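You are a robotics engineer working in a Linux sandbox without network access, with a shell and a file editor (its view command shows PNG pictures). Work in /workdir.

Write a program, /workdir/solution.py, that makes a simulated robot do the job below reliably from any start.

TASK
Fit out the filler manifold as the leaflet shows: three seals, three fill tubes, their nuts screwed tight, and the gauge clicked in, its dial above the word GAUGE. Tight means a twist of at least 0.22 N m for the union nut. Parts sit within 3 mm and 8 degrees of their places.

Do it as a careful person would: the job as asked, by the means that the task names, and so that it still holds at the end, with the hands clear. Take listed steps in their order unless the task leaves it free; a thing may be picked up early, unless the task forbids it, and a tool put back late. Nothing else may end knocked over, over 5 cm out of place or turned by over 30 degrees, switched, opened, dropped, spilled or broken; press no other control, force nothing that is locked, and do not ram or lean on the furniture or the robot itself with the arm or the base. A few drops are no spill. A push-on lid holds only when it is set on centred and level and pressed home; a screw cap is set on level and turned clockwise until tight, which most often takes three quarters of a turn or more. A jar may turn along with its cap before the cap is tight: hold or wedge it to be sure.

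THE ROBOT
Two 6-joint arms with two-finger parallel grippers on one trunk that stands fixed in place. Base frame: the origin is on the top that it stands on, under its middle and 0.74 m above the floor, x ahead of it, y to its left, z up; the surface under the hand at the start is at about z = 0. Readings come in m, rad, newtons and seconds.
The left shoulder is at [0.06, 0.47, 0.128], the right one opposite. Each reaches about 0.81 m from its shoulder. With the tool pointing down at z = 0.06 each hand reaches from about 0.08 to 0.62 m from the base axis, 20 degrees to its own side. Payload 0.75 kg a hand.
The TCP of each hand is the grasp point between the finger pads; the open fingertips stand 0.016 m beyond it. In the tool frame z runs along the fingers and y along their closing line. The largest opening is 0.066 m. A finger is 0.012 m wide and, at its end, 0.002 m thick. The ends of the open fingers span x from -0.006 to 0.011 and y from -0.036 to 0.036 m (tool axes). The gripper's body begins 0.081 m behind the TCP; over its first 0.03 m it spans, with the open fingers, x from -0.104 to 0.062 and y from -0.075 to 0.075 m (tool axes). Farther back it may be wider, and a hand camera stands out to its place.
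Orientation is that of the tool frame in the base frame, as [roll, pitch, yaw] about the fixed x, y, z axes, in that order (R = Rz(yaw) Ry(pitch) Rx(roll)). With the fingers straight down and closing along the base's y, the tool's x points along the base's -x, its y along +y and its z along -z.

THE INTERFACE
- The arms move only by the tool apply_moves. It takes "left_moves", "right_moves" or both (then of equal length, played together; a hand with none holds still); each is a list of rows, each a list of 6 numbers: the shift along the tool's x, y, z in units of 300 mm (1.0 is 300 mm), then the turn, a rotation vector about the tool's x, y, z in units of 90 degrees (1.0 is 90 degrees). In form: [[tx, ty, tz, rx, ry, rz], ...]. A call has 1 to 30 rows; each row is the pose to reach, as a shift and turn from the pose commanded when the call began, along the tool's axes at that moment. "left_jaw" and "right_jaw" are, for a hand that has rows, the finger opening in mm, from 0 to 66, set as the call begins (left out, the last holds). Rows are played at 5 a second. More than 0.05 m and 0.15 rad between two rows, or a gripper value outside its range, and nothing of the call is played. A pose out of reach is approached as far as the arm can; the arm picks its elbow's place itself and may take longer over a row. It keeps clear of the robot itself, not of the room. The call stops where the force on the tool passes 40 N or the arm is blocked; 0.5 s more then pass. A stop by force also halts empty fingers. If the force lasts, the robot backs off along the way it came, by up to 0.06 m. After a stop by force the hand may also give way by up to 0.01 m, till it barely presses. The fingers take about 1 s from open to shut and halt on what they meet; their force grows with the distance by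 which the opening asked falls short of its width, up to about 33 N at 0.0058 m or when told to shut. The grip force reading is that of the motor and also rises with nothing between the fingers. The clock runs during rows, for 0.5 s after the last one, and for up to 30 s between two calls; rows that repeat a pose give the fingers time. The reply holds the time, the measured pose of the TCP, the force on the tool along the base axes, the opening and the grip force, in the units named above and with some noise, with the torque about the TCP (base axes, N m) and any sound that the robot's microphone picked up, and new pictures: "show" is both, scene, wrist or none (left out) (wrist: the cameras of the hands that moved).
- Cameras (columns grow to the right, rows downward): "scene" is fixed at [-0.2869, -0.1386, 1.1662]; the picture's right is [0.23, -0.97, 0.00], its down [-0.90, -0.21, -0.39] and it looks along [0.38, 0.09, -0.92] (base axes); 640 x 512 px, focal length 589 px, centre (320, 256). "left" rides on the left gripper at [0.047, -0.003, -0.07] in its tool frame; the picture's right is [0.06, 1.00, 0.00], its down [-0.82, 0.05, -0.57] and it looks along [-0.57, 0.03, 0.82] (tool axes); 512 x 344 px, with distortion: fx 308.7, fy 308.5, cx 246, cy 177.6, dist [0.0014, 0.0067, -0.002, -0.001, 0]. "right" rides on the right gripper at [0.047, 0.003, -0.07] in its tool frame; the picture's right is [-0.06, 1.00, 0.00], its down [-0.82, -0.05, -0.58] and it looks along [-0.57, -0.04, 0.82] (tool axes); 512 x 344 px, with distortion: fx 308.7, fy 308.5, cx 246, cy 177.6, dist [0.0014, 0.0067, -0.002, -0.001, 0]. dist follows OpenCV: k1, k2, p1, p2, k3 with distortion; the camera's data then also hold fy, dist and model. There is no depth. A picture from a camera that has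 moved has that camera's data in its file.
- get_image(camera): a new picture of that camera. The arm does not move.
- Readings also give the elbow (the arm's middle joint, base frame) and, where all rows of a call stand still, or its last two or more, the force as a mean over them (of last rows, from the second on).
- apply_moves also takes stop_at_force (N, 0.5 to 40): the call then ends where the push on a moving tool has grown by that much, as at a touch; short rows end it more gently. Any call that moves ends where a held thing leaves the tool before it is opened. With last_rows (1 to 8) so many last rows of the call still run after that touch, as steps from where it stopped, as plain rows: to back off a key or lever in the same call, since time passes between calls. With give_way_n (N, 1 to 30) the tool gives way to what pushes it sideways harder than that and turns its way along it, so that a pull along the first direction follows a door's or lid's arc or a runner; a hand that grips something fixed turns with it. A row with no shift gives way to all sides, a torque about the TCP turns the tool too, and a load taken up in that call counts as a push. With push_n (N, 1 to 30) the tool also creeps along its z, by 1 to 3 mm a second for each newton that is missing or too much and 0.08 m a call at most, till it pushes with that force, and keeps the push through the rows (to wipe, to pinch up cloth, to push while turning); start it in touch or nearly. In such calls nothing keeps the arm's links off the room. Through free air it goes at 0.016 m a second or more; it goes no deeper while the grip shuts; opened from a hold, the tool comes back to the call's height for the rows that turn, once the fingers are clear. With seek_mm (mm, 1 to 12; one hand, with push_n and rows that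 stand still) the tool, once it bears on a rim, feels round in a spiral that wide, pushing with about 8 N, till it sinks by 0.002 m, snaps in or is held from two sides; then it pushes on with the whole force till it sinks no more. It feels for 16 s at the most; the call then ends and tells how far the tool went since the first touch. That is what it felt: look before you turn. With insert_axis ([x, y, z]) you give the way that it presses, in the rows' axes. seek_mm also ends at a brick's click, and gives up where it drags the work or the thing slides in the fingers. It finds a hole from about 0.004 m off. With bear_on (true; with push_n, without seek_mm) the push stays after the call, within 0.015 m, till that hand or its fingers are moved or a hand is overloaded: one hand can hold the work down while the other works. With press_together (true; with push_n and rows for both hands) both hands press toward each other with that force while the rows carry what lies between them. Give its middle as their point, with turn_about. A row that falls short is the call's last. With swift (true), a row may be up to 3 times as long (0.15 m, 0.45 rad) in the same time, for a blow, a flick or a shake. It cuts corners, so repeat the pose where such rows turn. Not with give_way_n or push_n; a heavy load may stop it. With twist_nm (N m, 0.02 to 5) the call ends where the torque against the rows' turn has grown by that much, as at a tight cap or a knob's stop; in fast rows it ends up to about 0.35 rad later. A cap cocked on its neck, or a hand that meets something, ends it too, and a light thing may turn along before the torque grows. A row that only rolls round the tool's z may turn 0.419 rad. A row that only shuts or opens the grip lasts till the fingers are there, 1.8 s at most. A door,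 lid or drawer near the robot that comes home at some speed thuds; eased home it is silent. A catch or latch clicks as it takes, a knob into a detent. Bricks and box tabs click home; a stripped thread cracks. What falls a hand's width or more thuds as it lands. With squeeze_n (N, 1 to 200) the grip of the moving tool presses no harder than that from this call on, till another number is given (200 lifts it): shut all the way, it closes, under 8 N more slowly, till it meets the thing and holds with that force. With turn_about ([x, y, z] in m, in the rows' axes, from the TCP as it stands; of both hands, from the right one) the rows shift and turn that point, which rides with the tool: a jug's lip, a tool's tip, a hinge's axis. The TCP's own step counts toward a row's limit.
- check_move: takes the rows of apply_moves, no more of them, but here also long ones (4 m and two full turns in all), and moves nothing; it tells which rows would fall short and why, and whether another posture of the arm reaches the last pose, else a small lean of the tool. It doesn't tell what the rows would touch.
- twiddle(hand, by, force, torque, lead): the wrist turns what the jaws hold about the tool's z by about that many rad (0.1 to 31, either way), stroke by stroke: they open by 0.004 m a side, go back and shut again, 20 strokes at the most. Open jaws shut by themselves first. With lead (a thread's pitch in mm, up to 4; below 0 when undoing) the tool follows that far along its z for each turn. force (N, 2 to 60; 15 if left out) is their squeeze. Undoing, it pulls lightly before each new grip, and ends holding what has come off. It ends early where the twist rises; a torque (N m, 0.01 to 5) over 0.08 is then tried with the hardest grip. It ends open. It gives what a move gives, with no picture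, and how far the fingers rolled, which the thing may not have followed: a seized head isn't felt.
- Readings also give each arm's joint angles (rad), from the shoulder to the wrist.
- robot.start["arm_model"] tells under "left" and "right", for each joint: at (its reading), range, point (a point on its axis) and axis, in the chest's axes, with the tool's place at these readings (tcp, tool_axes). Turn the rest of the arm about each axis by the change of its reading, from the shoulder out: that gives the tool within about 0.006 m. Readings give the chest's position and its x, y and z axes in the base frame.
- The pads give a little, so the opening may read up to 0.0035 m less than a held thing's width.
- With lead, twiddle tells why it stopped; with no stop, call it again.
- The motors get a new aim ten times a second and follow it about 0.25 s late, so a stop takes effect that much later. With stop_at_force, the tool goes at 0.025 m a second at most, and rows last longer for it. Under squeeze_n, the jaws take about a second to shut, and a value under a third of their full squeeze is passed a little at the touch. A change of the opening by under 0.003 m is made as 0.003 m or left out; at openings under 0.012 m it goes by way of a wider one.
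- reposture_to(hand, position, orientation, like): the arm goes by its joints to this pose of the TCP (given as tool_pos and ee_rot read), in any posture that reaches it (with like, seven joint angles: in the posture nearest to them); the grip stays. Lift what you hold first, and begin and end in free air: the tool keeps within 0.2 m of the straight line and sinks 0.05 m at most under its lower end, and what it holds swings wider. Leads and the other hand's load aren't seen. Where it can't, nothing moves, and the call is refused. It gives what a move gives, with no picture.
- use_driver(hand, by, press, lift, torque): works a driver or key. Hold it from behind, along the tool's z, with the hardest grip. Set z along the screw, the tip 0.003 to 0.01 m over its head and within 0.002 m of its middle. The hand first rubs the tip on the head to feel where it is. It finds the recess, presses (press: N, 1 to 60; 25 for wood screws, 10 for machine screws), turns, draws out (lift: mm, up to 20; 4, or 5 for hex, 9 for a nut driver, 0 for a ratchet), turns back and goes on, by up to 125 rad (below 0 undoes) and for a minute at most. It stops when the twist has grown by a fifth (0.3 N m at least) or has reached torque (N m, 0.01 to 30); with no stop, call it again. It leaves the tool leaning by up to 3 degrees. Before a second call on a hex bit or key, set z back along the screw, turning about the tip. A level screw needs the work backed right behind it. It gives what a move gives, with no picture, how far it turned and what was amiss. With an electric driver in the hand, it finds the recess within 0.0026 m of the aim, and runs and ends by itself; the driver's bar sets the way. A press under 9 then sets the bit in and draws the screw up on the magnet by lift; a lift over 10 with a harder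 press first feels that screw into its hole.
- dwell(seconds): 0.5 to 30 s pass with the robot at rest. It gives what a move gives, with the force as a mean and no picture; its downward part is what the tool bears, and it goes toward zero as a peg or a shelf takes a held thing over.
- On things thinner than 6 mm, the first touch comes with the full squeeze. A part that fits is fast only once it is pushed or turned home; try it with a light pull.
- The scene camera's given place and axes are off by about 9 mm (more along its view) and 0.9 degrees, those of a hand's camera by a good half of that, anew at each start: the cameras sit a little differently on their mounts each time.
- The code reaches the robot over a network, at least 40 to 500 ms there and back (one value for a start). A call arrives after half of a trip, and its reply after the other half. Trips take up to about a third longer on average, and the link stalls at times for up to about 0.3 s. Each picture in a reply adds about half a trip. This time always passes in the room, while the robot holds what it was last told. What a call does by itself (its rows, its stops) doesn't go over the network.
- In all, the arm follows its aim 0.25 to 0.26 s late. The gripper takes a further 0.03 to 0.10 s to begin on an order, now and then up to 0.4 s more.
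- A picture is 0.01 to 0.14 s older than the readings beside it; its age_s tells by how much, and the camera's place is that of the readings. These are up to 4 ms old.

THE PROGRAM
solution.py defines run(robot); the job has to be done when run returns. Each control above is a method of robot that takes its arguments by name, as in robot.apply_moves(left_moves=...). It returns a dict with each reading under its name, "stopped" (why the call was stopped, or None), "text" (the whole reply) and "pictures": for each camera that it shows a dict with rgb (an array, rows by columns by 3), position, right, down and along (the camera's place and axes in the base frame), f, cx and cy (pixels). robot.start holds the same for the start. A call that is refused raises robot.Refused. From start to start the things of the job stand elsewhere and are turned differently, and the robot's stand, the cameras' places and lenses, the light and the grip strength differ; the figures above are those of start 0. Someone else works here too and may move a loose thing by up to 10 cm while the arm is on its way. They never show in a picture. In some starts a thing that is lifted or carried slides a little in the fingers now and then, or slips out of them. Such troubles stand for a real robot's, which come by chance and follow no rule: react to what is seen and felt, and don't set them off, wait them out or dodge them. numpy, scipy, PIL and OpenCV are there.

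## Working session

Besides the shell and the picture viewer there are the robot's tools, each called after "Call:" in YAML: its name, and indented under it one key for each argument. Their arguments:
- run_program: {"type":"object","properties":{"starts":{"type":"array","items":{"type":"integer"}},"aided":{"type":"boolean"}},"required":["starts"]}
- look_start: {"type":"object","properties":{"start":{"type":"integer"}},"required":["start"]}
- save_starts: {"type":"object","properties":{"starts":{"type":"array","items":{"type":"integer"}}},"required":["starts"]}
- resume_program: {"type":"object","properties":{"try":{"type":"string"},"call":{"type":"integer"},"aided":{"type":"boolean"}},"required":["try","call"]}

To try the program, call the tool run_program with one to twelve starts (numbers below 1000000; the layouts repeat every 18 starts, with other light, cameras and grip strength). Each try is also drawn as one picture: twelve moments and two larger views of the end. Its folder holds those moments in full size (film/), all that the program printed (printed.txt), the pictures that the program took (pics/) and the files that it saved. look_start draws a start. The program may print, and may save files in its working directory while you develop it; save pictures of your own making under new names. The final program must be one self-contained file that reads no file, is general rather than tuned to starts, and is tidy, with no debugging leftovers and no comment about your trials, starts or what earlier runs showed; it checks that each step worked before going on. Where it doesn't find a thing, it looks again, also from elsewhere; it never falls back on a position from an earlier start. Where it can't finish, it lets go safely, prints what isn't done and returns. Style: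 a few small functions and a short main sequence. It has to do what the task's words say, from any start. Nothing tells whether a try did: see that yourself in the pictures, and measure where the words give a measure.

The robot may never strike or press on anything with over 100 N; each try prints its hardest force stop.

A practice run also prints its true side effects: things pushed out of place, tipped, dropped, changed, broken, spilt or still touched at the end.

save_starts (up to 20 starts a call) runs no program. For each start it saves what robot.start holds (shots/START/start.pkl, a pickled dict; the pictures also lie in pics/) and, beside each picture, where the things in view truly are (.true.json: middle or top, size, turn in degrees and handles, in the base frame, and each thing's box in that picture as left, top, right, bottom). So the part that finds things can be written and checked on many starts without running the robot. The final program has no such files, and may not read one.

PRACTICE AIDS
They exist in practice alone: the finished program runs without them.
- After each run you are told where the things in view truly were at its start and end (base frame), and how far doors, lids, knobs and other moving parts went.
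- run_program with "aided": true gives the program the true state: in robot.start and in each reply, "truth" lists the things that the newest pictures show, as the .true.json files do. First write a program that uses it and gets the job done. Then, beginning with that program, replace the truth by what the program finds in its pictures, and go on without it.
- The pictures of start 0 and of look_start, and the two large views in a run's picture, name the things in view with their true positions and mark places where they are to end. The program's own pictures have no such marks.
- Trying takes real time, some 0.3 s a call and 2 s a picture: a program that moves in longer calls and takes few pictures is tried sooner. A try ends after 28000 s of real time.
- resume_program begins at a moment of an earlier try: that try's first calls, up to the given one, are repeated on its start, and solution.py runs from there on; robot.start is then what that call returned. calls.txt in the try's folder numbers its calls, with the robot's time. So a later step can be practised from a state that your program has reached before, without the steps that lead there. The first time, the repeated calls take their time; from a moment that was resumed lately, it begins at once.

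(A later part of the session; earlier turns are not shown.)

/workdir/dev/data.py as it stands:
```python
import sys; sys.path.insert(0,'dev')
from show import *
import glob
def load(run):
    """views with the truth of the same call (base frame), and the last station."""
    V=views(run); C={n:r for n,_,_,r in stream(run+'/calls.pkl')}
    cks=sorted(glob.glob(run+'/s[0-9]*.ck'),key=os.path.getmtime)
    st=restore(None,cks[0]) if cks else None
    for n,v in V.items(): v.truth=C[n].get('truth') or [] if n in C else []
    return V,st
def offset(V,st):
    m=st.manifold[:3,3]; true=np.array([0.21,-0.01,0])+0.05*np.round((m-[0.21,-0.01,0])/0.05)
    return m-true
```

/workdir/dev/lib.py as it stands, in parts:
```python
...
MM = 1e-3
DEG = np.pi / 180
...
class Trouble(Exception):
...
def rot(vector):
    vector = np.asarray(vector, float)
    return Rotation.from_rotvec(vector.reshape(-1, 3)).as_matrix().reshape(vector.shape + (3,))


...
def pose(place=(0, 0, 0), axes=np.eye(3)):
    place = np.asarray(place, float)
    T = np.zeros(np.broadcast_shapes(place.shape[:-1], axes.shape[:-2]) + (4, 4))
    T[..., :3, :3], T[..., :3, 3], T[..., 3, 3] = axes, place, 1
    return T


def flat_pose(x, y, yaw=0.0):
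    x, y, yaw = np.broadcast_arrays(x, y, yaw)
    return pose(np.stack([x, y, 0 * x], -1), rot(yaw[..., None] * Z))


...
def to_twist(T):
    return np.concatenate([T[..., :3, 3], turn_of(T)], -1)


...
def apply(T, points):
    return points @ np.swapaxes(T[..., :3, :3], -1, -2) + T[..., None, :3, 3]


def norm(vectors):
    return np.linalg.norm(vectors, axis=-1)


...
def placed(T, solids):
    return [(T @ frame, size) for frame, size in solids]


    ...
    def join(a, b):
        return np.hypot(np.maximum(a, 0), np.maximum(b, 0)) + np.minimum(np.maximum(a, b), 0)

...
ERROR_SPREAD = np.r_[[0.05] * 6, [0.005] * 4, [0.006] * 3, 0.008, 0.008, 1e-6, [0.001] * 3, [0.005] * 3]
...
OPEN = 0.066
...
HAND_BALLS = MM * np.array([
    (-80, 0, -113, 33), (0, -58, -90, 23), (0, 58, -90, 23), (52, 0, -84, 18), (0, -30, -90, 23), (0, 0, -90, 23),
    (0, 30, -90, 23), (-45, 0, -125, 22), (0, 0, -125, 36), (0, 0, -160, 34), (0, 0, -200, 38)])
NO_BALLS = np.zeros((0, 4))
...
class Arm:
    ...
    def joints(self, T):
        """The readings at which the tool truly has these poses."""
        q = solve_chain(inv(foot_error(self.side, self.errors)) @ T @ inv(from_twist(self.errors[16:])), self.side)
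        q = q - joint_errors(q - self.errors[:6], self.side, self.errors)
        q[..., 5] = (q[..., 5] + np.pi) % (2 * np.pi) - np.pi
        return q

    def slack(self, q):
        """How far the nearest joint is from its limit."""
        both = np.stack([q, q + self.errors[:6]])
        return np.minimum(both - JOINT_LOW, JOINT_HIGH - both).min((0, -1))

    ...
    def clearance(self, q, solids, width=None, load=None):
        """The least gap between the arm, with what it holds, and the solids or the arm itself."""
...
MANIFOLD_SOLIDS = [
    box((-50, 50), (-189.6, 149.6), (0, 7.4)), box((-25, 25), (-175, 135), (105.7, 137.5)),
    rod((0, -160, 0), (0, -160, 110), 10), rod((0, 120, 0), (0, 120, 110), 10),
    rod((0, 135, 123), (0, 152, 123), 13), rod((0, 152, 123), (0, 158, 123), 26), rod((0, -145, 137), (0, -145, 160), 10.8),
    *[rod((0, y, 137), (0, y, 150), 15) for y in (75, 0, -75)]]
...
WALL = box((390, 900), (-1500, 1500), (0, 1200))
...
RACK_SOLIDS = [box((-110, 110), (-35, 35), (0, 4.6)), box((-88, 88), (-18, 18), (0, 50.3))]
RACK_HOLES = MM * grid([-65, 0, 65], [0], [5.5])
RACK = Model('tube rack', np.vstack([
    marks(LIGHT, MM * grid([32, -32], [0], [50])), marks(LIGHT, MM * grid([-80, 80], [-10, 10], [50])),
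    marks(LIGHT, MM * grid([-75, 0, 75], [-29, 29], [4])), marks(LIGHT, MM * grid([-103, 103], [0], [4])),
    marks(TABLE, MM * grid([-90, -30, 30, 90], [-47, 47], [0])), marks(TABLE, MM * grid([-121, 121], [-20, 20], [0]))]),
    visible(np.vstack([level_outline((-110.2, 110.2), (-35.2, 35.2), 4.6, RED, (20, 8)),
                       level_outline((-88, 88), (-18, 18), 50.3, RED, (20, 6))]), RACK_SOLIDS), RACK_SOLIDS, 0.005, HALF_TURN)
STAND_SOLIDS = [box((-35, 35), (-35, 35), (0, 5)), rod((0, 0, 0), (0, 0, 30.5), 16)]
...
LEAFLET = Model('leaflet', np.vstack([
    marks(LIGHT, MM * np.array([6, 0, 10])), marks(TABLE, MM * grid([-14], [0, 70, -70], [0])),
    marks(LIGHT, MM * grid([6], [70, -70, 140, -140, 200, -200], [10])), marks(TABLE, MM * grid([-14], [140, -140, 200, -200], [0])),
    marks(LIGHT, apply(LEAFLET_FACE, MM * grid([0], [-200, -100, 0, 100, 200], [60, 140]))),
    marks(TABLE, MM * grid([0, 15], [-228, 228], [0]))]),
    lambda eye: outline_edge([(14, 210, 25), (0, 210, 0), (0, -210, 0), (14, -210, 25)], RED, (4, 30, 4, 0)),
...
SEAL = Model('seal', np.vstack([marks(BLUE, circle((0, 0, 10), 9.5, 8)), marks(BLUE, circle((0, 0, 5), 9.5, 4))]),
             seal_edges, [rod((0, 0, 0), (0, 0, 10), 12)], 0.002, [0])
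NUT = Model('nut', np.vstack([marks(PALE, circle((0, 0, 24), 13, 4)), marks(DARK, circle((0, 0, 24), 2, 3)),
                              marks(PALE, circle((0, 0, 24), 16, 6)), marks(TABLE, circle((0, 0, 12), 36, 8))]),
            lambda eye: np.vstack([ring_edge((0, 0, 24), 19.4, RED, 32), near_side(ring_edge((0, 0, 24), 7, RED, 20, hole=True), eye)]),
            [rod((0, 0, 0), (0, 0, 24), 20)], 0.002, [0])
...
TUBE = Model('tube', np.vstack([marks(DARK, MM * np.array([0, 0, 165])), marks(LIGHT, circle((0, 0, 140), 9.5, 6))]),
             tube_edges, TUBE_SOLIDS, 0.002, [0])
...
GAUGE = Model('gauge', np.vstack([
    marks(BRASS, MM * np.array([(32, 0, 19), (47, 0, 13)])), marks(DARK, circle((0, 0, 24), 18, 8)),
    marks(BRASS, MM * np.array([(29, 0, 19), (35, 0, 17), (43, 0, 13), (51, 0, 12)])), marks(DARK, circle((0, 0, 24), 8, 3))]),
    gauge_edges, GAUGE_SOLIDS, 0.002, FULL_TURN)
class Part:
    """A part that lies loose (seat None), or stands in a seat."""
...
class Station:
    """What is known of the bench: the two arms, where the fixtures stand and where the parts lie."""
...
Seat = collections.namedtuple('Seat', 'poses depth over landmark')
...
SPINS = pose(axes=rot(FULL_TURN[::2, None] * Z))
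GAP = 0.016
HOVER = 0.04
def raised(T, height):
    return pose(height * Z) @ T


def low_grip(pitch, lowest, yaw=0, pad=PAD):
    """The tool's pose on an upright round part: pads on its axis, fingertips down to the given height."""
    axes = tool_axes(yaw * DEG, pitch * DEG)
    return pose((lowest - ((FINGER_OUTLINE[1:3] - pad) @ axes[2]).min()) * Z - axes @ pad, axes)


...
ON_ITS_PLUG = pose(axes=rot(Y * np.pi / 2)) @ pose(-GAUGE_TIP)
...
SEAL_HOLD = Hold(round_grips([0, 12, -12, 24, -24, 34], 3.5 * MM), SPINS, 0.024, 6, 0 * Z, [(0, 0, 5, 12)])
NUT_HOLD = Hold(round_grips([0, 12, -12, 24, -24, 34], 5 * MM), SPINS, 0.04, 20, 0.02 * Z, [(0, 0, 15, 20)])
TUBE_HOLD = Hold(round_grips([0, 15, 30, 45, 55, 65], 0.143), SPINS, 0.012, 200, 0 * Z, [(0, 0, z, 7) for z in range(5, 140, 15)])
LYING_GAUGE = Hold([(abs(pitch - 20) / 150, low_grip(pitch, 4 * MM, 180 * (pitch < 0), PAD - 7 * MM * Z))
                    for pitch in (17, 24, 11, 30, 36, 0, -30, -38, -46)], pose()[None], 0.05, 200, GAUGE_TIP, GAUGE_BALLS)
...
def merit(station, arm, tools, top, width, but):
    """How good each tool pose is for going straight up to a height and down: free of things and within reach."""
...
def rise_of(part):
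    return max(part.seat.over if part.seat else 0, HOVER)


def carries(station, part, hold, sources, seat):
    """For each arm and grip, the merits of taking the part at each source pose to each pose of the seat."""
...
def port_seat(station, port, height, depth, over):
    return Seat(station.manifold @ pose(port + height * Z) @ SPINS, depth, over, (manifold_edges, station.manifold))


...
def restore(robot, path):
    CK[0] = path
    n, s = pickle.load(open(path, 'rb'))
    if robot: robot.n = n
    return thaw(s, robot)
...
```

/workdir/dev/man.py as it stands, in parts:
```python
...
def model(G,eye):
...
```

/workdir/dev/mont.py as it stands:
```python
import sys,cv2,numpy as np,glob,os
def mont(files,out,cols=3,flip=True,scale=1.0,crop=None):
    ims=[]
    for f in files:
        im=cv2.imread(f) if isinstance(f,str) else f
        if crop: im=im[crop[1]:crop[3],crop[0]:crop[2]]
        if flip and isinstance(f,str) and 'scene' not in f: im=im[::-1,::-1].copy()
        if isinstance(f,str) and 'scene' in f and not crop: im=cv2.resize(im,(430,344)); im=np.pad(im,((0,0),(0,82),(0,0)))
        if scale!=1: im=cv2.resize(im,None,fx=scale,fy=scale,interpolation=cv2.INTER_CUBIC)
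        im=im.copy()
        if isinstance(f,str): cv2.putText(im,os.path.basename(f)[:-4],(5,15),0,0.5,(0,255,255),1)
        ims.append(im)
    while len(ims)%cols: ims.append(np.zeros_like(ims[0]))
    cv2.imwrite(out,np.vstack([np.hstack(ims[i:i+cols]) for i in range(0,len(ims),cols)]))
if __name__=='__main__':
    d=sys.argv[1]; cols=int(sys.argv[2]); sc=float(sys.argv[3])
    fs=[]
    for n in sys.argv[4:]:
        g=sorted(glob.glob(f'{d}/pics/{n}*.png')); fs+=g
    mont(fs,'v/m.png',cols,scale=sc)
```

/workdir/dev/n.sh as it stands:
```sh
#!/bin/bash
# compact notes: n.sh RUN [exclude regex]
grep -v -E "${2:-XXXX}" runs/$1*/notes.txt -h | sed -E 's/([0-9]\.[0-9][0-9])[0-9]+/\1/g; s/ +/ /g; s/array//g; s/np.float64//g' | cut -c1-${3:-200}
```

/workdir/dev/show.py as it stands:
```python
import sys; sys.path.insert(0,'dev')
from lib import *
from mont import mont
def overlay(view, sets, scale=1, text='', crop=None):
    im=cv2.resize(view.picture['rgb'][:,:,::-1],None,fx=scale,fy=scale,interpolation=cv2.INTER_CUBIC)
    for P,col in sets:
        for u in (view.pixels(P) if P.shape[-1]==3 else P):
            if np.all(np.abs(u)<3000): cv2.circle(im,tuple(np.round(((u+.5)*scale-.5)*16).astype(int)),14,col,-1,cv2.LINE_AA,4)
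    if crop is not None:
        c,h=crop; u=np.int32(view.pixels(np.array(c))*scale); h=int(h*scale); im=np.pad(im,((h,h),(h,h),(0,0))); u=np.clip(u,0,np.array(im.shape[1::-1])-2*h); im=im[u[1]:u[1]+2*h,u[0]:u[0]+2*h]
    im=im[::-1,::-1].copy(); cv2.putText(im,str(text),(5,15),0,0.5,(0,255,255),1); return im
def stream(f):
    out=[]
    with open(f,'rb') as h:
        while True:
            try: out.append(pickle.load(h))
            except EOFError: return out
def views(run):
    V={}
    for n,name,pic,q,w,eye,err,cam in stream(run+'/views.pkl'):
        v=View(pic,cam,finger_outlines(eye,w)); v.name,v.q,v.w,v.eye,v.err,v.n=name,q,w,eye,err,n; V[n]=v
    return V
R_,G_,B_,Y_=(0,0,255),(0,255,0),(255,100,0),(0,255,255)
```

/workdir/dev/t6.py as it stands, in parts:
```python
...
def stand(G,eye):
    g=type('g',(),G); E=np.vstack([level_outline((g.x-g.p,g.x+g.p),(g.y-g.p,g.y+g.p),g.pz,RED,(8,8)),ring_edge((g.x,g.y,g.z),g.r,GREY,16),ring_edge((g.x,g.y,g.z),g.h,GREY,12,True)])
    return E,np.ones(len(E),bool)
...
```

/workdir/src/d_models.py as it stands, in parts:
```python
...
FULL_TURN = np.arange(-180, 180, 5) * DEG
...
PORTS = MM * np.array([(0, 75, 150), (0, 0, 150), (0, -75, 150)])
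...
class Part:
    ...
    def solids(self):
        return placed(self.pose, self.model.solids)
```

View /workdir/start0/pics/000_scene.png

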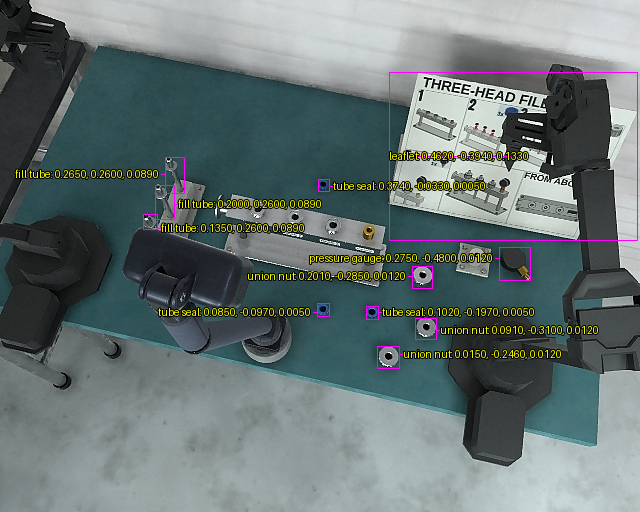

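```bash
cd /workdir; cat > dev/world.py <<'E'
import sys; sys.path.insert(0,'dev')
from show import *
import json,glob,lib
class Fake:
    def __init__(s,n): s.start=pickle.load(open(f'shots/{n}/start.pkl','rb'))
def things(n):
    out=[]
    for f in glob.glob(f'shots/{n}/pics/*.true.json'):
        for t in json.load(open(f))['things']:
            if not any(t['name']==u['name'] and norm(np.array(t['centre'])-u['centre'])<0.005 for u in out): out.append(t)
    return out
def world(n,rng=None):
    st=Station(Fake(n)); T=[]
    for k in (n%18,n%18+18,n%18+36):
        for t in things(k):
            if not any(t['name']==u['name'] and norm(np.array(t['centre'])-u['centre'])<0.005 for u in T): T.append(t)
    tubes=np.array([t['centre'] for t in T if t['name']=='fill tube'])
    far=tubes[np.argmax(tubes[:,0])]
    st.manifold=flat_pose(far[0]-0.055,far[1]-0.27)
    rack=st.manifold@flat_pose(-0.01,0.27); st.stand=st.manifold@flat_pose(0.059,-0.38)
    lf=[t for t in T if t['name']=='leaflet'][0]; yaw=(lf['yaw']+90)*DEG
    leaf=flat_pose(*lf['centre'][:2],yaw)@pose(-0.0965*X)
    st.fixtures=placed(st.manifold,MANIFOLD_SOLIDS+[WALL])+placed(rack,RACK_SOLIDS)+placed(st.stand,STAND_SOLIDS)+placed(leaf,LEAFLET.solids)
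    for t in T:
        c=t['centre']
        if t['name']=='tube seal': st.parts.append(Part(SEAL,flat_pose(c[0],c[1])))
        if t['name']=='union nut': st.parts.append(Part(NUT,flat_pose(c[0],c[1])))
        if t['name']=='pressure gauge': st.parts.append(Part(GAUGE,flat_pose(c[0],c[1],(t['yaw']+GY)*DEG)@pose(-0.0145*X))); st.gauge=t
    for H in rack@pose(RACK_HOLES): st.parts.append(Part(TUBE,H,Seat(H@SPINS,0.045,0.065,(RACK.edges,rack))))
    if rng is not None:
        for a in st.arms: a.errors=rng.normal(0,1,len(ERROR_SPREAD))*ERROR_SPREAD*0.7
    st.rack=rack; st.truth=T
    return st
GY=90
E
cat src/*.py dev/hook.py > dev/lib.py; python3 - <<'E'
import sys; sys.path.insert(0,'dev')
from world import *
for n in range(18):
    st=world(n); print(n,st.manifold[:2,3],len(st.parts),getattr(st,'gauge',{}).get('yaw'),getattr(st,'gauge',{}).get('tilt'),getattr(st,'gauge',{}).get('foot_top_z'),[t['yaw'] for t in st.truth if t['name']=='leaflet'])
from data import *
for r in ('026_start1','026_start2','026_start3','026_start5','026_start6','024_start0'):
    try: s=restore(None,glob.glob(f'runs/{r}/s*.ck')[0])
    except Exception as e: print(e); continue
    print(r,[(to_twist(p.pose)[[0,1,5]]*[1e3,1e3,57.3]).round() for p in s.parts if p.model is GAUGE],[a.errors[:6].round(3) for a in s.arms])
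E
```

```text
0 [ 0.21 -0.01] 10 135.0 90 [0.0, 0.024] [-89.0]
1 [ 0.21 -0.01] 10 -63.0 90 [0.0, 0.024] [-89.0]
2 [ 0.21 -0.01] 10 -55.0 90 [0.0, 0.024] [-87.0]
3 [ 0.21 -0.06] 10 96.0 99 [-0.001, 0.036] [-88.0]
4 [ 0.21 -0.01] 10 169.0 90 [0.0, 0.024] [-92.0]
5 [ 0.16 -0.06] 10 -176.0 90 [0.0, 0.024] [-88.0]
6 [ 0.21 -0.01] 10 -58.0 85 [-0.004, 0.035] [-88.0]
7 [ 0.21 -0.01] 10 -121.0 90 [0.0, 0.024] [-86.0]
8 [ 0.21 -0.01] 10 -173.0 90 [0.0, 0.024] [-87.0]
9 [0.06 0.04] 10 72.0 90 [0.0, 0.024] [-87.0]
10 [ 0.21 -0.01] 10 -58.0 90 [0.0, 0.024] [-92.0]
11 [ 0.21 -0.01] 10 96.0 90 [0.0, 0.024] [-91.0]
12 [ 0.21 -0.01] 10 79.0 90 [0.0, 0.024] [-90.0]
13 [0.21 0.04] 10 65.0 90 [0.0, 0.024] [-91.0]
14 [ 0.21 -0.01] 10 -2.0 90 [0.0, 0.024] [-86.0]
15 [ 0.21 -0.01] 10 -37.0 90 [0.0, 0.024] [-83.0]
16 [0.21 0.04] 10 8.0 90 [0.0, 0.024] [-90.0]
17 [ 0.21 -0.01] 10 57.0 90 [0.0, 0.024] [-92.0]
026_start1 [array([ 309., -139.,   26.])] [array([ 0.007, -0.006, -0.004, -0.008,  0.001, -0.033]), array([-0.013, -0.007,  0.009,  0.029,  0.018, -0.011])]
026_start2 [array([ 102., -159.,   37.])] [array([-0.016,  0.001, -0.001,  0.031,  0.014, -0.003]), array([ 0.002,  0.006, -0.001,  0.011, -0.015,  0.006])]
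026_start3 [array([ 327., -476., -176.])] [array([ 0.017,  0.003,  0.005, -0.053, -0.005, -0.021]), array([ 0.019, -0.   ,  0.   , -0.06 , -0.01 , -0.058])]
026_start5 [array([  34., -241.,  -87.])] [array([ 0.02 ,  0.001, -0.003, -0.04 , -0.019,  0.045]), array([ 0.001,  0.   , -0.004, -0.031,  0.023,  0.014])]
026_start6 [array([ 275., -222.,   32.])] [array([-0.025,  0.005, -0.001,  0.068,  0.014,  0.118]), array([ 0.006, -0.002,  0.   , -0.006, -0.029, -0.084])]
024_start0 [array([ 275., -378.,  -54.])] [array([-0.011,  0.007, -0.003,  0.013, -0.018,  0.03 ]), array([ 0.011, -0.001,  0.016, -0.015, -0.057, -0.008])]
```

```bash
cd /workdir; python3 - <<'E'
import sys; sys.path.insert(0,'dev')
from world import *
st=world(9); print([(t['name'],t['centre']) for t in st.truth])
E
grep -h "solve\|fixture" runs/011_start9/notes.txt | tail -5
```

```text
[('tube seal', [0.156, 0.101, 0.005]), ('fill tube', [-0.015, 0.31, 0.089]), ('tube seal', [0.174, 0.224, 0.005]), ('fill tube', [0.05, 0.31, 0.089]), ('tube seal', [0.165, 0.039, 0.005]), ('fill tube', [0.115, 0.31, 0.089]), ('union nut', [0.027, -0.25, 0.012]), ('union nut', [0.175, -0.092, 0.012]), ('union nut', [0.123, -0.239, 0.012]), ('pressure gauge', [-0.124, -0.131, 0.012]), ('leaflet', [0.346, -0.319, 0.133])]
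[29] solve [0.059 0.041 0.   ] rms 0.5673 1.6423
[31] solve [ 0.061  0.04  -0.002] rms 0.5473 1.6412
[32] solve [ 0.061  0.04  -0.002] rms 0.5339 1.6411
[34] solve [ 0.061  0.04  -0.003] rms 0.5216 1.6414
[35] solve [ 0.061  0.04  -0.003] rms 0.5086 1.6412
```

View /workdir/shots/9/pics/000_scene.png

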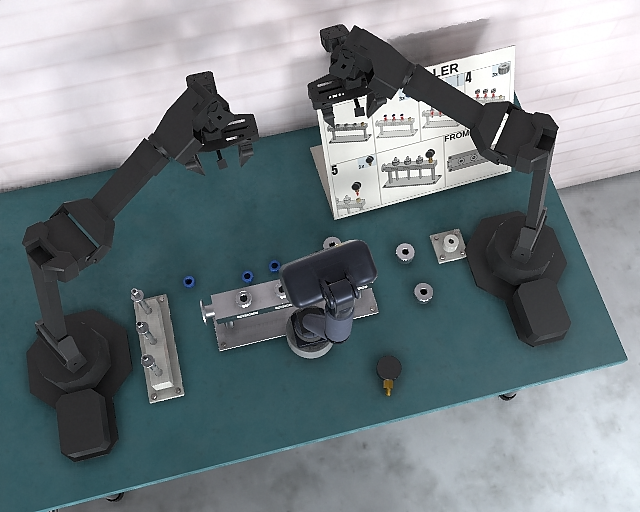

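```bash
cd /workdir; cat > dev/p1.py <<'E'
from world import *
lib.note=lambda *a:None
def best(st,part,hold,seat):
    b=(-np.inf,'',0)
    for arm,grip,m in carries(st,part,hold,part.pose@hold.spins,seat):
        if m.max()>b[0]: b=(m.max(),arm.name[0],np.arccos(-(part.pose@grip)[2,2])/DEG)
    return b
def pick(st,part,hold):
    w=min(hold.width+GAP,OPEN)
    return max((merit(st,arm,part.pose@hold.spins@grip,rise_of(part),w,part).max()-cost,arm.name[0]) for arm in st.arms for cost,grip in hold.grips)
if __name__=='__main__':
  for n in map(int,sys.argv[1:]):
    st=world(n); out=[]; t=time.time()
    for part in st.parts:
        if part.model is TUBE: 
            if n in (0,3,5,9,13): out.append('T'+'/'.join('%.1f%s%d'%best(st,part,TUBE_HOLD,port_seat(st,p,-0.1265,0.1345,0.15)) for p in PORTS))
            continue
        hold={'seal':SEAL_HOLD,'nut':NUT_HOLD,'gauge':LYING_GAUGE}[part.model.name]
        seat=Seat(st.stand@pose(15.6*MM*Z)@SPINS@ON_ITS_PLUG,0.015,HOVER,None) if part.model is GAUGE else port_seat(st,PORTS[1],-2*MM,0,0.03)
        out.append('%s(%d,%d) %.1f%s>%.1f%s%d'%(part.model.name[0],*(part.pose[:2,3]*1e3),*pick(st,part,hold),*best(st,part,hold,seat)))
    print(n,' '.join(out),'%.0fs'%(time.time()-t))
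E
cd /workdir; (python3 dev/p1.py 0 1 2 3 4 5 6 7 8 > v/a.txt & python3 dev/p1.py 9 10 11 12 13 14 15 16 17 > v/b.txt; wait); cat v/a.txt v/b.txt
```

```text
0 s(374,-33) 0.0r>-0.6r0 s(85,-97) 0.0r>-0.6r0 s(102,-197) 0.0r>-0.7r0 n(91,-310) 0.0r>-0.2r0 n(201,-285) 0.0r>-0.2r0 n(15,-246) 0.0r>-0.2r0 g(285,-469) -0.1r>-0.3r10 T-0.3l15/-0.6l29/-0.8l45 T-0.3l15/-0.5l29/-0.8l45 T-0.3l15/-0.5l29/-0.8l45 3s
1 s(11,93) -0.2l>-0.9l12 s(59,63) -0.2l>-0.9l12 s(296,189) 0.0l>-0.7l0 n(246,-269) 0.0r>-0.2r0 n(139,-18) -infr>-inf0 n(37,-169) 0.0r>-0.2r0 g(310,-137) -infr>-inf0 1s
2 s(81,121) 0.0l>-0.7l0 s(380,160) 0.0l>-0.6l0 s(12,136) 0.0l>-0.7l0 n(336,-156) 0.0r>-0.2r0 n(360,32) 0.0l>-0.2l0 n(-1,-309) 0.0r>-0.2r0 g(99,-155) -0.0r>-0.1r23 2s
3 s(107,-157) 0.0r>-0.6r0 s(345,-229) 0.0r>-0.6r0 s(316,-184) 0.0r>-0.6r0 n(97,-326) 0.0r>-0.2r0 n(230,-323) 0.0r>-0.2r0 n(24,-185) 0.0r>-0.2r0 g(321,-468) -0.6r>-1.0r10 T-0.5l29/-0.8l45/-1.0r55 T-0.5l29/-0.8l45/-1.1r55 T-0.5l29/-0.8l45/-1.1l55 3s
4 s(363,122) 0.0l>-0.6l0 s(361,190) 0.0l>-0.7l0 s(275,50) -0.8l>-1.4l23 n(146,-319) 0.0r>-0.2r0 n(111,-85) 0.0r>-0.2r0 n(334,-109) 0.0r>-0.2r0 g(51,-249) -0.0r>-0.1r23 1s
5 s(174,348) 0.0l>-0.9l12 s(280,66) 0.0l>-0.8r12 s(141,-354) -0.2r>-0.9r12 n(234,-298) 0.0r>-0.2r0 n(-39,-264) 0.0r>-0.2r0 n(351,-114) 0.0r>-0.2r0 g(35,-239) -0.1r>-0.2r30 T-0.4l15/-0.8l29/-1.0l55 T-0.4l15/-0.8l29/-1.0l55 T-0.4l15/-0.8l29/-1.1l55 3s
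6 s(225,190) -infr>-inf0 s(93,-41) 0.0r>-0.6l0 s(100,-223) 0.0r>-0.7r0 n(82,-141) 0.0r>-0.2r0 n(327,54) 0.0l>-0.2l0 n(330,-300) 0.0r>-0.2r0 g(272,-215) -infr>-inf0 2s
7 s(385,88) 0.0l>-0.6l0 s(104,-196) 0.0r>-0.7r0 s(370,36) 0.0l>-0.6l0 n(83,-134) 0.0r>-0.2r0 n(339,-131) 0.0r>-0.2r0 n(25,-265) 0.0r>-0.2r0 g(325,-310) -0.2r>-0.3r23 2s
8 s(311,97) 0.0l>-0.6l0 s(381,287) 0.0l>-0.7l0 s(110,-81) 0.0r>-0.6r0 n(94,-169) 0.0r>-0.2r0 n(378,-56) 0.0r>-0.2r0 n(30,-284) 0.0r>-0.2r0 g(238,-458) -0.0r>-0.2r16 2s
9 s(156,101) -0.1l>-0.8l0 s(174,224) 0.0l>-0.7l0 s(165,39) 0.0r>-0.6r0 n(27,-250) 0.0r>-0.3r0 n(175,-92) 0.0r>-0.3r0 n(123,-239) 0.0r>-0.3r0 g(-110,-135) -0.0r>-0.3r23 T-0.1l0/-0.3l15/-0.6l29 T-0.1l0/-0.3l15/-0.6l29 T-0.1l0/-0.3l15/-0.6l29 3s
10 s(362,-129) 0.0r>-0.6r0 s(167,-254) 0.0r>-0.7r0 s(351,-75) 0.0r>-0.6r0 n(311,95) 0.0l>-0.2l0 n(257,-291) 0.0r>-0.2r0 n(44,-238) 0.0r>-0.2r0 g(339,-250) -0.4r>-0.5r23 1s
11 s(347,102) 0.0l>-0.6l0 s(38,-310) 0.0r>-0.7r0 s(95,-170) 0.0r>-0.7r0 n(344,-59) 0.0r>-0.2r0 n(102,18) -0.3r>-0.5r0 n(249,-272) 0.0r>-0.2r0 g(417,-72) -0.1r>-0.6r10 1s
12 s(378,-26) 0.0r>-0.6r0 s(313,-94) -0.2r>-0.8r0 s(393,-124) 0.0r>-0.6r0 n(268,174) -0.9l>-1.1l23 n(188,-299) 0.0r>-0.2r0 n(108,-39) 0.0r>-0.2r0 g(313,-158) -0.3r>-0.4r29 2s
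13 s(285,394) 0.0l>-0.7l0 s(348,197) 0.0l>-0.6l0 s(109,-6) 0.0r>-0.6l0 n(342,-155) 0.0r>-0.4r12 n(202,-429) 0.0r>-0.5r12 n(361,-10) 0.0r>-0.3r12 g(322,-74) -0.4r>-0.5r17 T-0.2l0/-0.3l15/-0.7l29 T-0.2l0/-0.3l15/-0.7l29 T-0.2l0/-0.3l15/-0.7l29 3s
14 s(12,-175) 0.0r>-0.7r0 s(275,176) -0.3l>-0.9l12 s(129,-349) -0.2r>-0.9r12 n(201,-301) 0.0r>-0.2r0 n(130,-211) 0.0r>-0.2r0 n(106,-100) 0.0r>-0.2r0 g(286,-233) -0.0r>-0.1r23 1s
15 s(42,-153) 0.0r>-0.7r0 s(128,-91) -0.2r>-0.9r12 s(65,-297) 0.0r>-0.7r0 n(204,-315) 0.0r>-0.2r0 n(187,-248) -0.2r>-0.4r0 n(422,-10) -0.2r>-0.3r12 g(210,-460) -0.7r>-inf0 2s
16 s(404,215) 0.0l>-0.6l0 s(117,185) -0.1l>-0.8l0 s(325,79) 0.0l>-0.6l0 n(94,28) -0.2r>-0.3l12 n(365,-83) 0.0r>-0.4r12 n(242,-219) 0.0r>-0.4r12 g(350,-231) -0.0r>-0.1r16 2s
17 s(63,111) 0.0l>-0.7l0 s(370,-3) -0.1r>-0.8r0 s(351,42) 0.0l>-0.6l0 n(180,-349) 0.0r>-0.2r0 n(93,-123) 0.0r>-0.2r0 n(313,-97) 0.0r>-0.2r0 g(319,-332) -infr>-inf0 2s
```

```bash
cd /workdir; cat > dev/p2.py <<'E'
from p1 import *
def table(st,part,hold,grips,spins,w):
    for name,grip in grips:
        r=[]
        for arm in st.arms:
            tools=part.pose@spins@grip
            tb,*solids=st.solids(arm,part,other_arm=False)
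            room=np.full(len(tools),1.0)
            for h in (0,0.02,0.04):
                q=arm.joints(raised(tools,h)); body=(apply(raised(tools,h),HAND_BALLS[:,:3])[...,2]-HAND_BALLS[:,3]).min(-1)
                room=np.minimum(room,np.where(arm.slack(q)>0.02,np.minimum(arm.clearance(q,solids+placed(pose(-0.015*Z),[tb]),w,NO_BALLS),body),-1))
            i=np.argmax(room); r.append('%s %.1f@%d'%(arm.name[0],room[i]*1e3,np.arctan2(tools[i,1,0],tools[i,0,0])/DEG))
        print(name,*r,end=' | ')
    print()
S5=pose(axes=rot(FULL_TURN[:,None]*Z))
def near(st,x,y): return min(st.parts,key=lambda p:norm(p.pose[:2,3]-np.array([x,y])*MM))
st=world(1); p=near(st,139,-18)
for low in (5,12): print('nut',low); table(st,p,NUT_HOLD,[(a,low_grip(a,low*MM)) for a in (0,12,-12,24,-24,34,-34,-42,-48)],S5,0.052)
st=world(6); p=near(st,225,190)
print('seal'); table(st,p,SEAL_HOLD,[(a,low_grip(a,3.5*MM)) for a in (0,12,-12,24,-24,34,-34,-42,-48)],S5,0.038)
for n in (1,6,17):
    st=world(n); p=[p for p in st.parts if p.model is GAUGE][0]
    for low in (4,11): print('gauge',n,low); table(st,p,SEAL_HOLD,[(a,low_grip(a,low*MM)) for a in (0,12,-12,24,-24,34,-34,-42)],S5,0.062)
E
python3 dev/p2.py; ls runs/026_start6 runs/026_start6/film
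```

```text
nut 5
0 l -12.4@-40 r -12.4@-40 | 12 l 2.2@24 r 2.2@24 | -12 l -14.1@-125 r -14.1@-125 | 24 l 3.4@24 r 3.4@24 | -24 l 0.9@-140 r 0.9@-140 | 34 l 2.6@29 r 2.6@29 | -34 l 5.9@-155 r 5.9@-155 | -42 l 2.6@-155 r 2.6@-155 | -48 l -1.8@115 r 0.1@-135 | 
nut 12
0 l -12.4@-40 r -12.4@-40 | 12 l 4.7@-34 r 4.7@-34 | -12 l -11.1@-130 r -11.1@-130 | 24 l 8.5@24 r 8.5@24 | -24 l 6.3@-140 r 6.3@-140 | 34 l 7.7@29 r 7.7@29 | -34 l 10.7@-155 r 10.7@-155 | -42 l 5.0@119 r 5.3@-130 | -48 l 2.1@119 r 5.3@-130 | 
seal
0 l -8.1@35 r -1000.0@-180 | 12 l -1.8@-165 r -1000.0@-180 | -12 l -4.1@9 r -1000.0@-180 | 24 l -6.4@165 r -1000.0@-180 | -24 l -5.0@29 r -1000.0@-180 | 34 l 1.9@170 r -25.6@105 | -34 l -2.4@-10 r -26.6@-130 | -42 l 4.8@-9 r -29.6@-125 | -48 l 11.0@-9 r -20.3@-155 | 
gauge 1 4
0 l -1000.0@-153 r 18.1@142 | 12 l -1000.0@-153 r 18.8@-153 | -12 l -1000.0@-153 r 12.8@-58 | 24 l 1.3@-103 r 19.1@-153 | -24 l 0.1@82 r 19.5@-52 | 34 l 15.1@-108 r 19.3@-153 | -34 l 13.9@72 r 19.6@-52 | -42 l 16.9@67 r 19.6@-52 | 
gauge 1 11
0 l -1000.0@-153 r 18.1@142 | 12 l -1000.0@-153 r 25.8@-153 | -12 l -1000.0@-153 r 12.8@-52 | 24 l 2.2@-103 r 26.1@-153 | -24 l 0.1@82 r 26.5@-38 | 34 l 15.2@-108 r 26.3@-153 | -34 l 13.9@72 r 26.6@-38 | -42 l 19.3@67 r 26.6@-38 | 
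gauge 6 4
0 l -1000.0@-148 r 12.5@97 | 12 l -1000.0@-148 r 13.9@101 | -12 l -1000.0@-148 r 9.0@-93 | 24 l -1000.0@-148 r 19.1@111 | -24 l -1000.0@-148 r 9.8@-93 | 34 l -1000.0@-148 r 19.3@142 | -34 l -1000.0@-148 r 19.6@-73 | -42 l -32.0@82 r 19.6@-27 | 
gauge 6 11
0 l -1000.0@-148 r 12.5@97 | 12 l -1000.0@-148 r 14.6@97 | -12 l -1000.0@-148 r 11.4@-93 | 24 l -1000.0@-148 r 25.0@117 | -24 l -1000.0@-148 r 13.3@-88 | 34 l -1000.0@-148 r 24.9@142 | -34 l -1000.0@-148 r 25.4@-38 | -42 l -32.8@87 r 25.2@-27 | 
gauge 17 4
0 l -1000.0@-33 r 18.9@16 | 12 l -1000.0@-33 r 18.8@37 | -12 l -1000.0@-33 r 19.3@41 | 24 l -1000.0@-33 r 19.1@31 | -24 l -1000.0@-33 r 19.5@46 | 34 l -1000.0@-33 r 19.3@46 | -34 l -1000.0@-33 r 19.6@46 | -42 l -1000.0@-33 r 19.6@61 | 
gauge 17 11
0 l -1000.0@-33 r 25.9@41 | 12 l -1000.0@-33 r 25.8@37 | -12 l -1000.0@-33 r 26.3@41 | 24 l -1000.0@-33 r 26.1@37 | -24 l -1000.0@-33 r 26.5@46 | 34 l -1000.0@-33 r 26.3@46 | -34 l -1000.0@-33 r 26.6@46 | -42 l -1000.0@-33 r 26.6@66 | 
runs/026_start6:
calls.pkl
calls.txt
film
film.png
notes.txt
pics
printed.txt
s1.ck
s2.ck
solution.py
views.pkl

runs/026_start6/film:
00_0s.png
01_19s.png
02_42s.png
03_64s.png
04_86s.png
05_110s.png
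06_134s.png
07_166s.png
08_197s.png
09_239s.png
10_284s.png
11_332s.png
```

```bash
cd /workdir; for s in 1 2 4 5; do echo == $s; dev/n.sh 026_start$s 'sight|solve|settle|  sink|  down|CHECK|\] eye|fixture|survey|^ ' 170 | sed -n '/tube of head 3/,/nut of head/p' | grep -v "again" | head -24; done
```

```text
== 1
[173] ===== the tube of head 3
[173] plan tube -1.03 left pitch 44.99 [ 0.54 -0.63 2.55 0.64 0.60 2.25] [1.15 0.32 1.49 0.62 0.73 2.24]
[179] shut 0.01 [ 0.12 -0.53 1.26]
[180] in hand 0.76 [ 0.73 0.34 -1.00 -17.89 1.72 -15.82] w 0.01 TRUE (([-0.6, -0.7, 0.5]), 0)
[181] in hand 0.84 [ 0.11 0.32 0.34 -7.97 2.71 -7.94] w 0.01 TRUE (([-1.2, -2.4, 1.4]), 1)
[181] drift 0.61 [-0.02 0.55 0.24] [0.25 0.55 1.31]
[190] entered [0. 0. 0.]
[200] down [ 0.92 0.09 -0.25]
[202] ===== the tube of head 2
[202] plan tube -0.90 left pitch 30.0 [ 1.35 -0.57 2.40 -0.49 1.07 -1.90] [ 1.40 0.21 1.54 -0.39 1.01 -2.25 ]
[209] shut 0.01 [-0.06 -0.05 -0.55]
[210] in hand 0.71 [ -0.27 0.14 0.48 -10.87 -3.08 -2.89] w 0.01 TRUE (([-0.3, 0.4, 1.3]), 0)
[211] in hand 0.48 [-1.43 0.21 2.19 -7.06 -5.78 -4.69] w 0.01 TRUE (([-0. , -0.4, 1.1]), 0)
[211] drift 0.77 [ 0.17 -0.10 0.12] [0.28 0.59 0.87]
[220] entered [0. 0. 0.]
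[229] down [-1.56 1.21 -1.42]
[231] ===== the tube of head 1
[231] plan tube -0.66 left pitch 14.99 [ 0.99 -0.53 2.31 0.24 1.25 2.02] [1.10 0.14 1.57 0.22 1.29 2.14]
[238] shut 0.01 [0.11 0.27 0.27]
[239] in hand 0.59 [-0.56 0.19 -0.33 -7.93 -1.37 -2.73] w 0.01 TRUE (([-0.5, -0.8, 0.6]), 0)
[240] in hand 0.54 [ 0.11 -0.25 -1.08 6.34 0.77 2.89] w 0.01 TRUE (([-1.3, -1.2, 0.2]), 1)
[240] drift 0.57 [-0.22 -0.24 -0.14] [0.47 1.14 1.35]
[249] entered [0. 0. 0.]
[259] down [-0.06 2.52 -1.36]
== 2
[147] ===== the tube of head 3
[147] plan tube -1.05 left pitch 44.99 [ 0.27 -0.21 2.24 0.78 1.29 1.18] [1.13 0.38 1.40 0.68 0.87 2.01]
[156] shut 0.01 [-0.07 -0.52 0.53]
[157] in hand 0.86 [ 0.41 -0.02 -0.53 -0.97 5.90 -0.91] w 0.01 TRUE (([ 0.2, -0.8, -0. ]), 0)
[158] in hand 0.86 [ 0.44 0.05 -0.80 -5.41 6.16 -5.25] w 0.01 TRUE (([0.1, 2.4, 1.1]), 1)
[158] drift 0.5 [0.25 0.04 0.16] [1.06 0.80 1.33]
[225] entered [-4.63 1.24 0. ]
[227] carry trouble the tube stuck on its way in 0.01
[230] in hand 0.48 [ 3.05 0.06 -5.57 0.10 -0.13 1.27] w 0.01 TRUE (([-6.4, 0.1, -7.5]), 9)
[230] drift 0.88 [ 0.05 0.56 -0.06 ] [0.26 0.29 1.39]
[236] entered [0. 0. 0.]
[241] down [ 0.64 7.46 -1.51]
[243] TROUBLE fit_tube the tube stuck on its way in
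[244] plan tube -1.05 left pitch 45.77 [ 0.27 -0.21 2.24 0.79 1.29 1.17] [1.13 0.38 1.40 0.68 0.87 2.01]
[245] TROUBLE fit_tube the tube is not where it was
[246] plan tube -1.05 left pitch 44.99 [ 0.39 -0.24 2.27 0.70 1.44 1.04] [1.13 0.38 1.40 0.68 0.87 2.01]
[252] shut 0.01 [ 0.10 -0.68 0.24]
[253] in hand 0.86 [ 0.72 0.13 -1.67 -7.66 5.59 -8.74] w 0.01 TRUE (([-0.4, -0.2, 0.3]), 0)
[254] in hand 0.8 [ 0.37 0.37 -0.86 -17.22 7.48 -20.85] w 0.01 TRUE (([-0.4, 1.7, 1.1]), 0)
[254] drift 0.52 [ 0.31 -0.31 0.18] [1.08 0.86 1.37]
[260] entered [0. 0. 0.]
[270] down [ 0.37 0.60 -1.08]
[272] ===== the tube of head 2
[272] plan tube -0.90 left pitch 29.99 [ 1.74 -0.57 2.40 -0.57 1.23 -1.59] [ 1.45 0.26 1.47 -0.49 1.09 -2.07]
== 4
[259] ===== the tube of head 3
[259] plan tube -1.20 left pitch 44.99 [ 0.24 -0.18 2.21 0.82 1.36 1.20] [1.09 0.38 1.39 0.74 0.94 2.02]
[265] shut 0.02 [ 0.28 -0.26 -0.04]
[266] TROUBLE fit_tube the fingers missed the tube
[267] plan tube -1.20 left pitch 45.96 [ 0.23 -0.15 2.19 0.83 1.39 1.15] [1.09 0.38 1.39 0.74 0.94 2.02]
[272] shut 0.02 [ 0.51 0.25 -0.23]
[273] TROUBLE fit_tube the fingers missed the tube
[274] plan tube -1.20 left pitch 46.71 [ 0.23 -0.15 2.19 0.84 1.39 1.14] [1.09 0.38 1.39 0.74 0.94 2.02]
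[280] shut 0.02 [0.45 0.21 0.04]
[281] TROUBLE fit_tube the fingers missed the tube
[282] plan tube -1.20 left pitch 47.00 [ 0.22 -0.18 2.24 0.87 1.34 1.19] [1.09 0.38 1.39 0.74 0.94 2.02]
[287] shut 0.02 [ 0.00 -0.10 -0.97]
[288] TROUBLE fit_tube the fingers missed the tube
[289] plan tube -1.20 left pitch 46.98 [ 0.23 -0.12 2.17 0.83 1.42 1.11] [1.09 0.38 1.39 0.74 0.94 2.02]
[294] shut 0.02 [-0.33 -0.18 -0.33]
[295] TROUBLE fit_tube the fingers missed the tube
[297] real 906.2 cpu 34.36
== 5
[188] ===== the tube of head 3
[188] plan tube -1.21 left pitch 44.99 [ 0.80 -0.61 2.54 0.61 0.56 2.29] [1.27 0.41 1.34 0.53 0.73 2.37]
[193] shut 0.01 [-0.97 0.84 0.04]
[194] in hand 0.83 [ 0.74 -0.19 -1.67 6.62 1.14 4.89] w 0.01 TRUE (([-0.7, -0.3, 0.8]), 0)
[195] in hand 0.80 [ 0.34 -0.02 -0.77 -1.83 3.34 -5.40] w 0.01 TRUE (([-0.8, -3.5, 0.4]), 1)
[195] drift 0.65 [0.28 0.28 0.23 ] [0.45 0.64 1.28]
[204] entered [0. 0. 0.]
[212] down [ 0.60 0.85 -1.81]
[214] ===== the tube of head 2
[214] plan tube -0.91 left pitch 29.99 [ 1.41 -0.58 2.41 -0.30 0.90 -2.47] [ 1.48 0.30 1.40 -0.30 1.04 -2.45]
[223] shut 0.01 [ 0.30 -0.94 0.77]
[224] in hand 0.75 [-0.71 -0.05 0.51 0.70 -9.24 0.93] w 0.01 TRUE (([ 0.1, -0.4, 0.1]), 0)
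[225] in hand 0.60 [-0.40 -0.04 0.15 -1.91 -3.03 -2.36] w 0.01 TRUE (([ 1.4, -2.7, 0.8]), 0)
[225] drift 0.72 [-0.26 0.57 0.84] [0.21 0.58 0.90]
[231] entered [0. 0. 0.]
[240] down [-0.76 1.12 -3.12]
[242] ===== the tube of head 1
[242] plan tube -0.64 left pitch 14.99 [ 1.59 -0.46 2.25 -0.14 1.17 -2.39] [ 1.41 0.21 1.47 -0.13 1.28 -2.42]
[247] shut 0.01 [0.27 0.18 0.97]
[248] in hand 0.70 [ 0.11 0.00 -0.78 -10.71 -1.18 -1.22] w 0.01 TRUE (([0.7, 0.7, 1. ]), 0)
[249] in hand 0.60 [ 1.12 0.22 -1.85 -21.70 1.39 -3.87] w 0.01 TRUE (([ 1.5, -0.9, 0.6]), 1)
[249] drift 0.68 [-2.82 0.03 0.39] [0.19 0.48 1.31]
[255] entered [0. 0. 0.]
[264] down [ 1.39 1.89 -2.68]
```

```bash
cd /workdir; cat > dev/p3.py <<'E'
from data import *
ims=[]
for run,ns in (('026_start2',(157,158,253,254)),('026_start1',(180,181,239,240)),('026_start5',(194,195,224,225))):
    V=views('runs/'+run)
    for n in ns:
        v=V[n]; im=cv2.resize(v.picture['rgb'][:,:,::-1],None,fx=1,fy=1)[40:344,126:366]
        im=cv2.resize(im,None,fx=1.6,fy=1.6,interpolation=cv2.INTER_CUBIC); cv2.putText(im,run[-6:]+' %d'%n,(5,15),0,0.5,(0,255,255),1); ims.append(im)
mont(ims,'v/m.png',4,scale=1)
E
python3 dev/p3.py
```

```text
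(no output)
```

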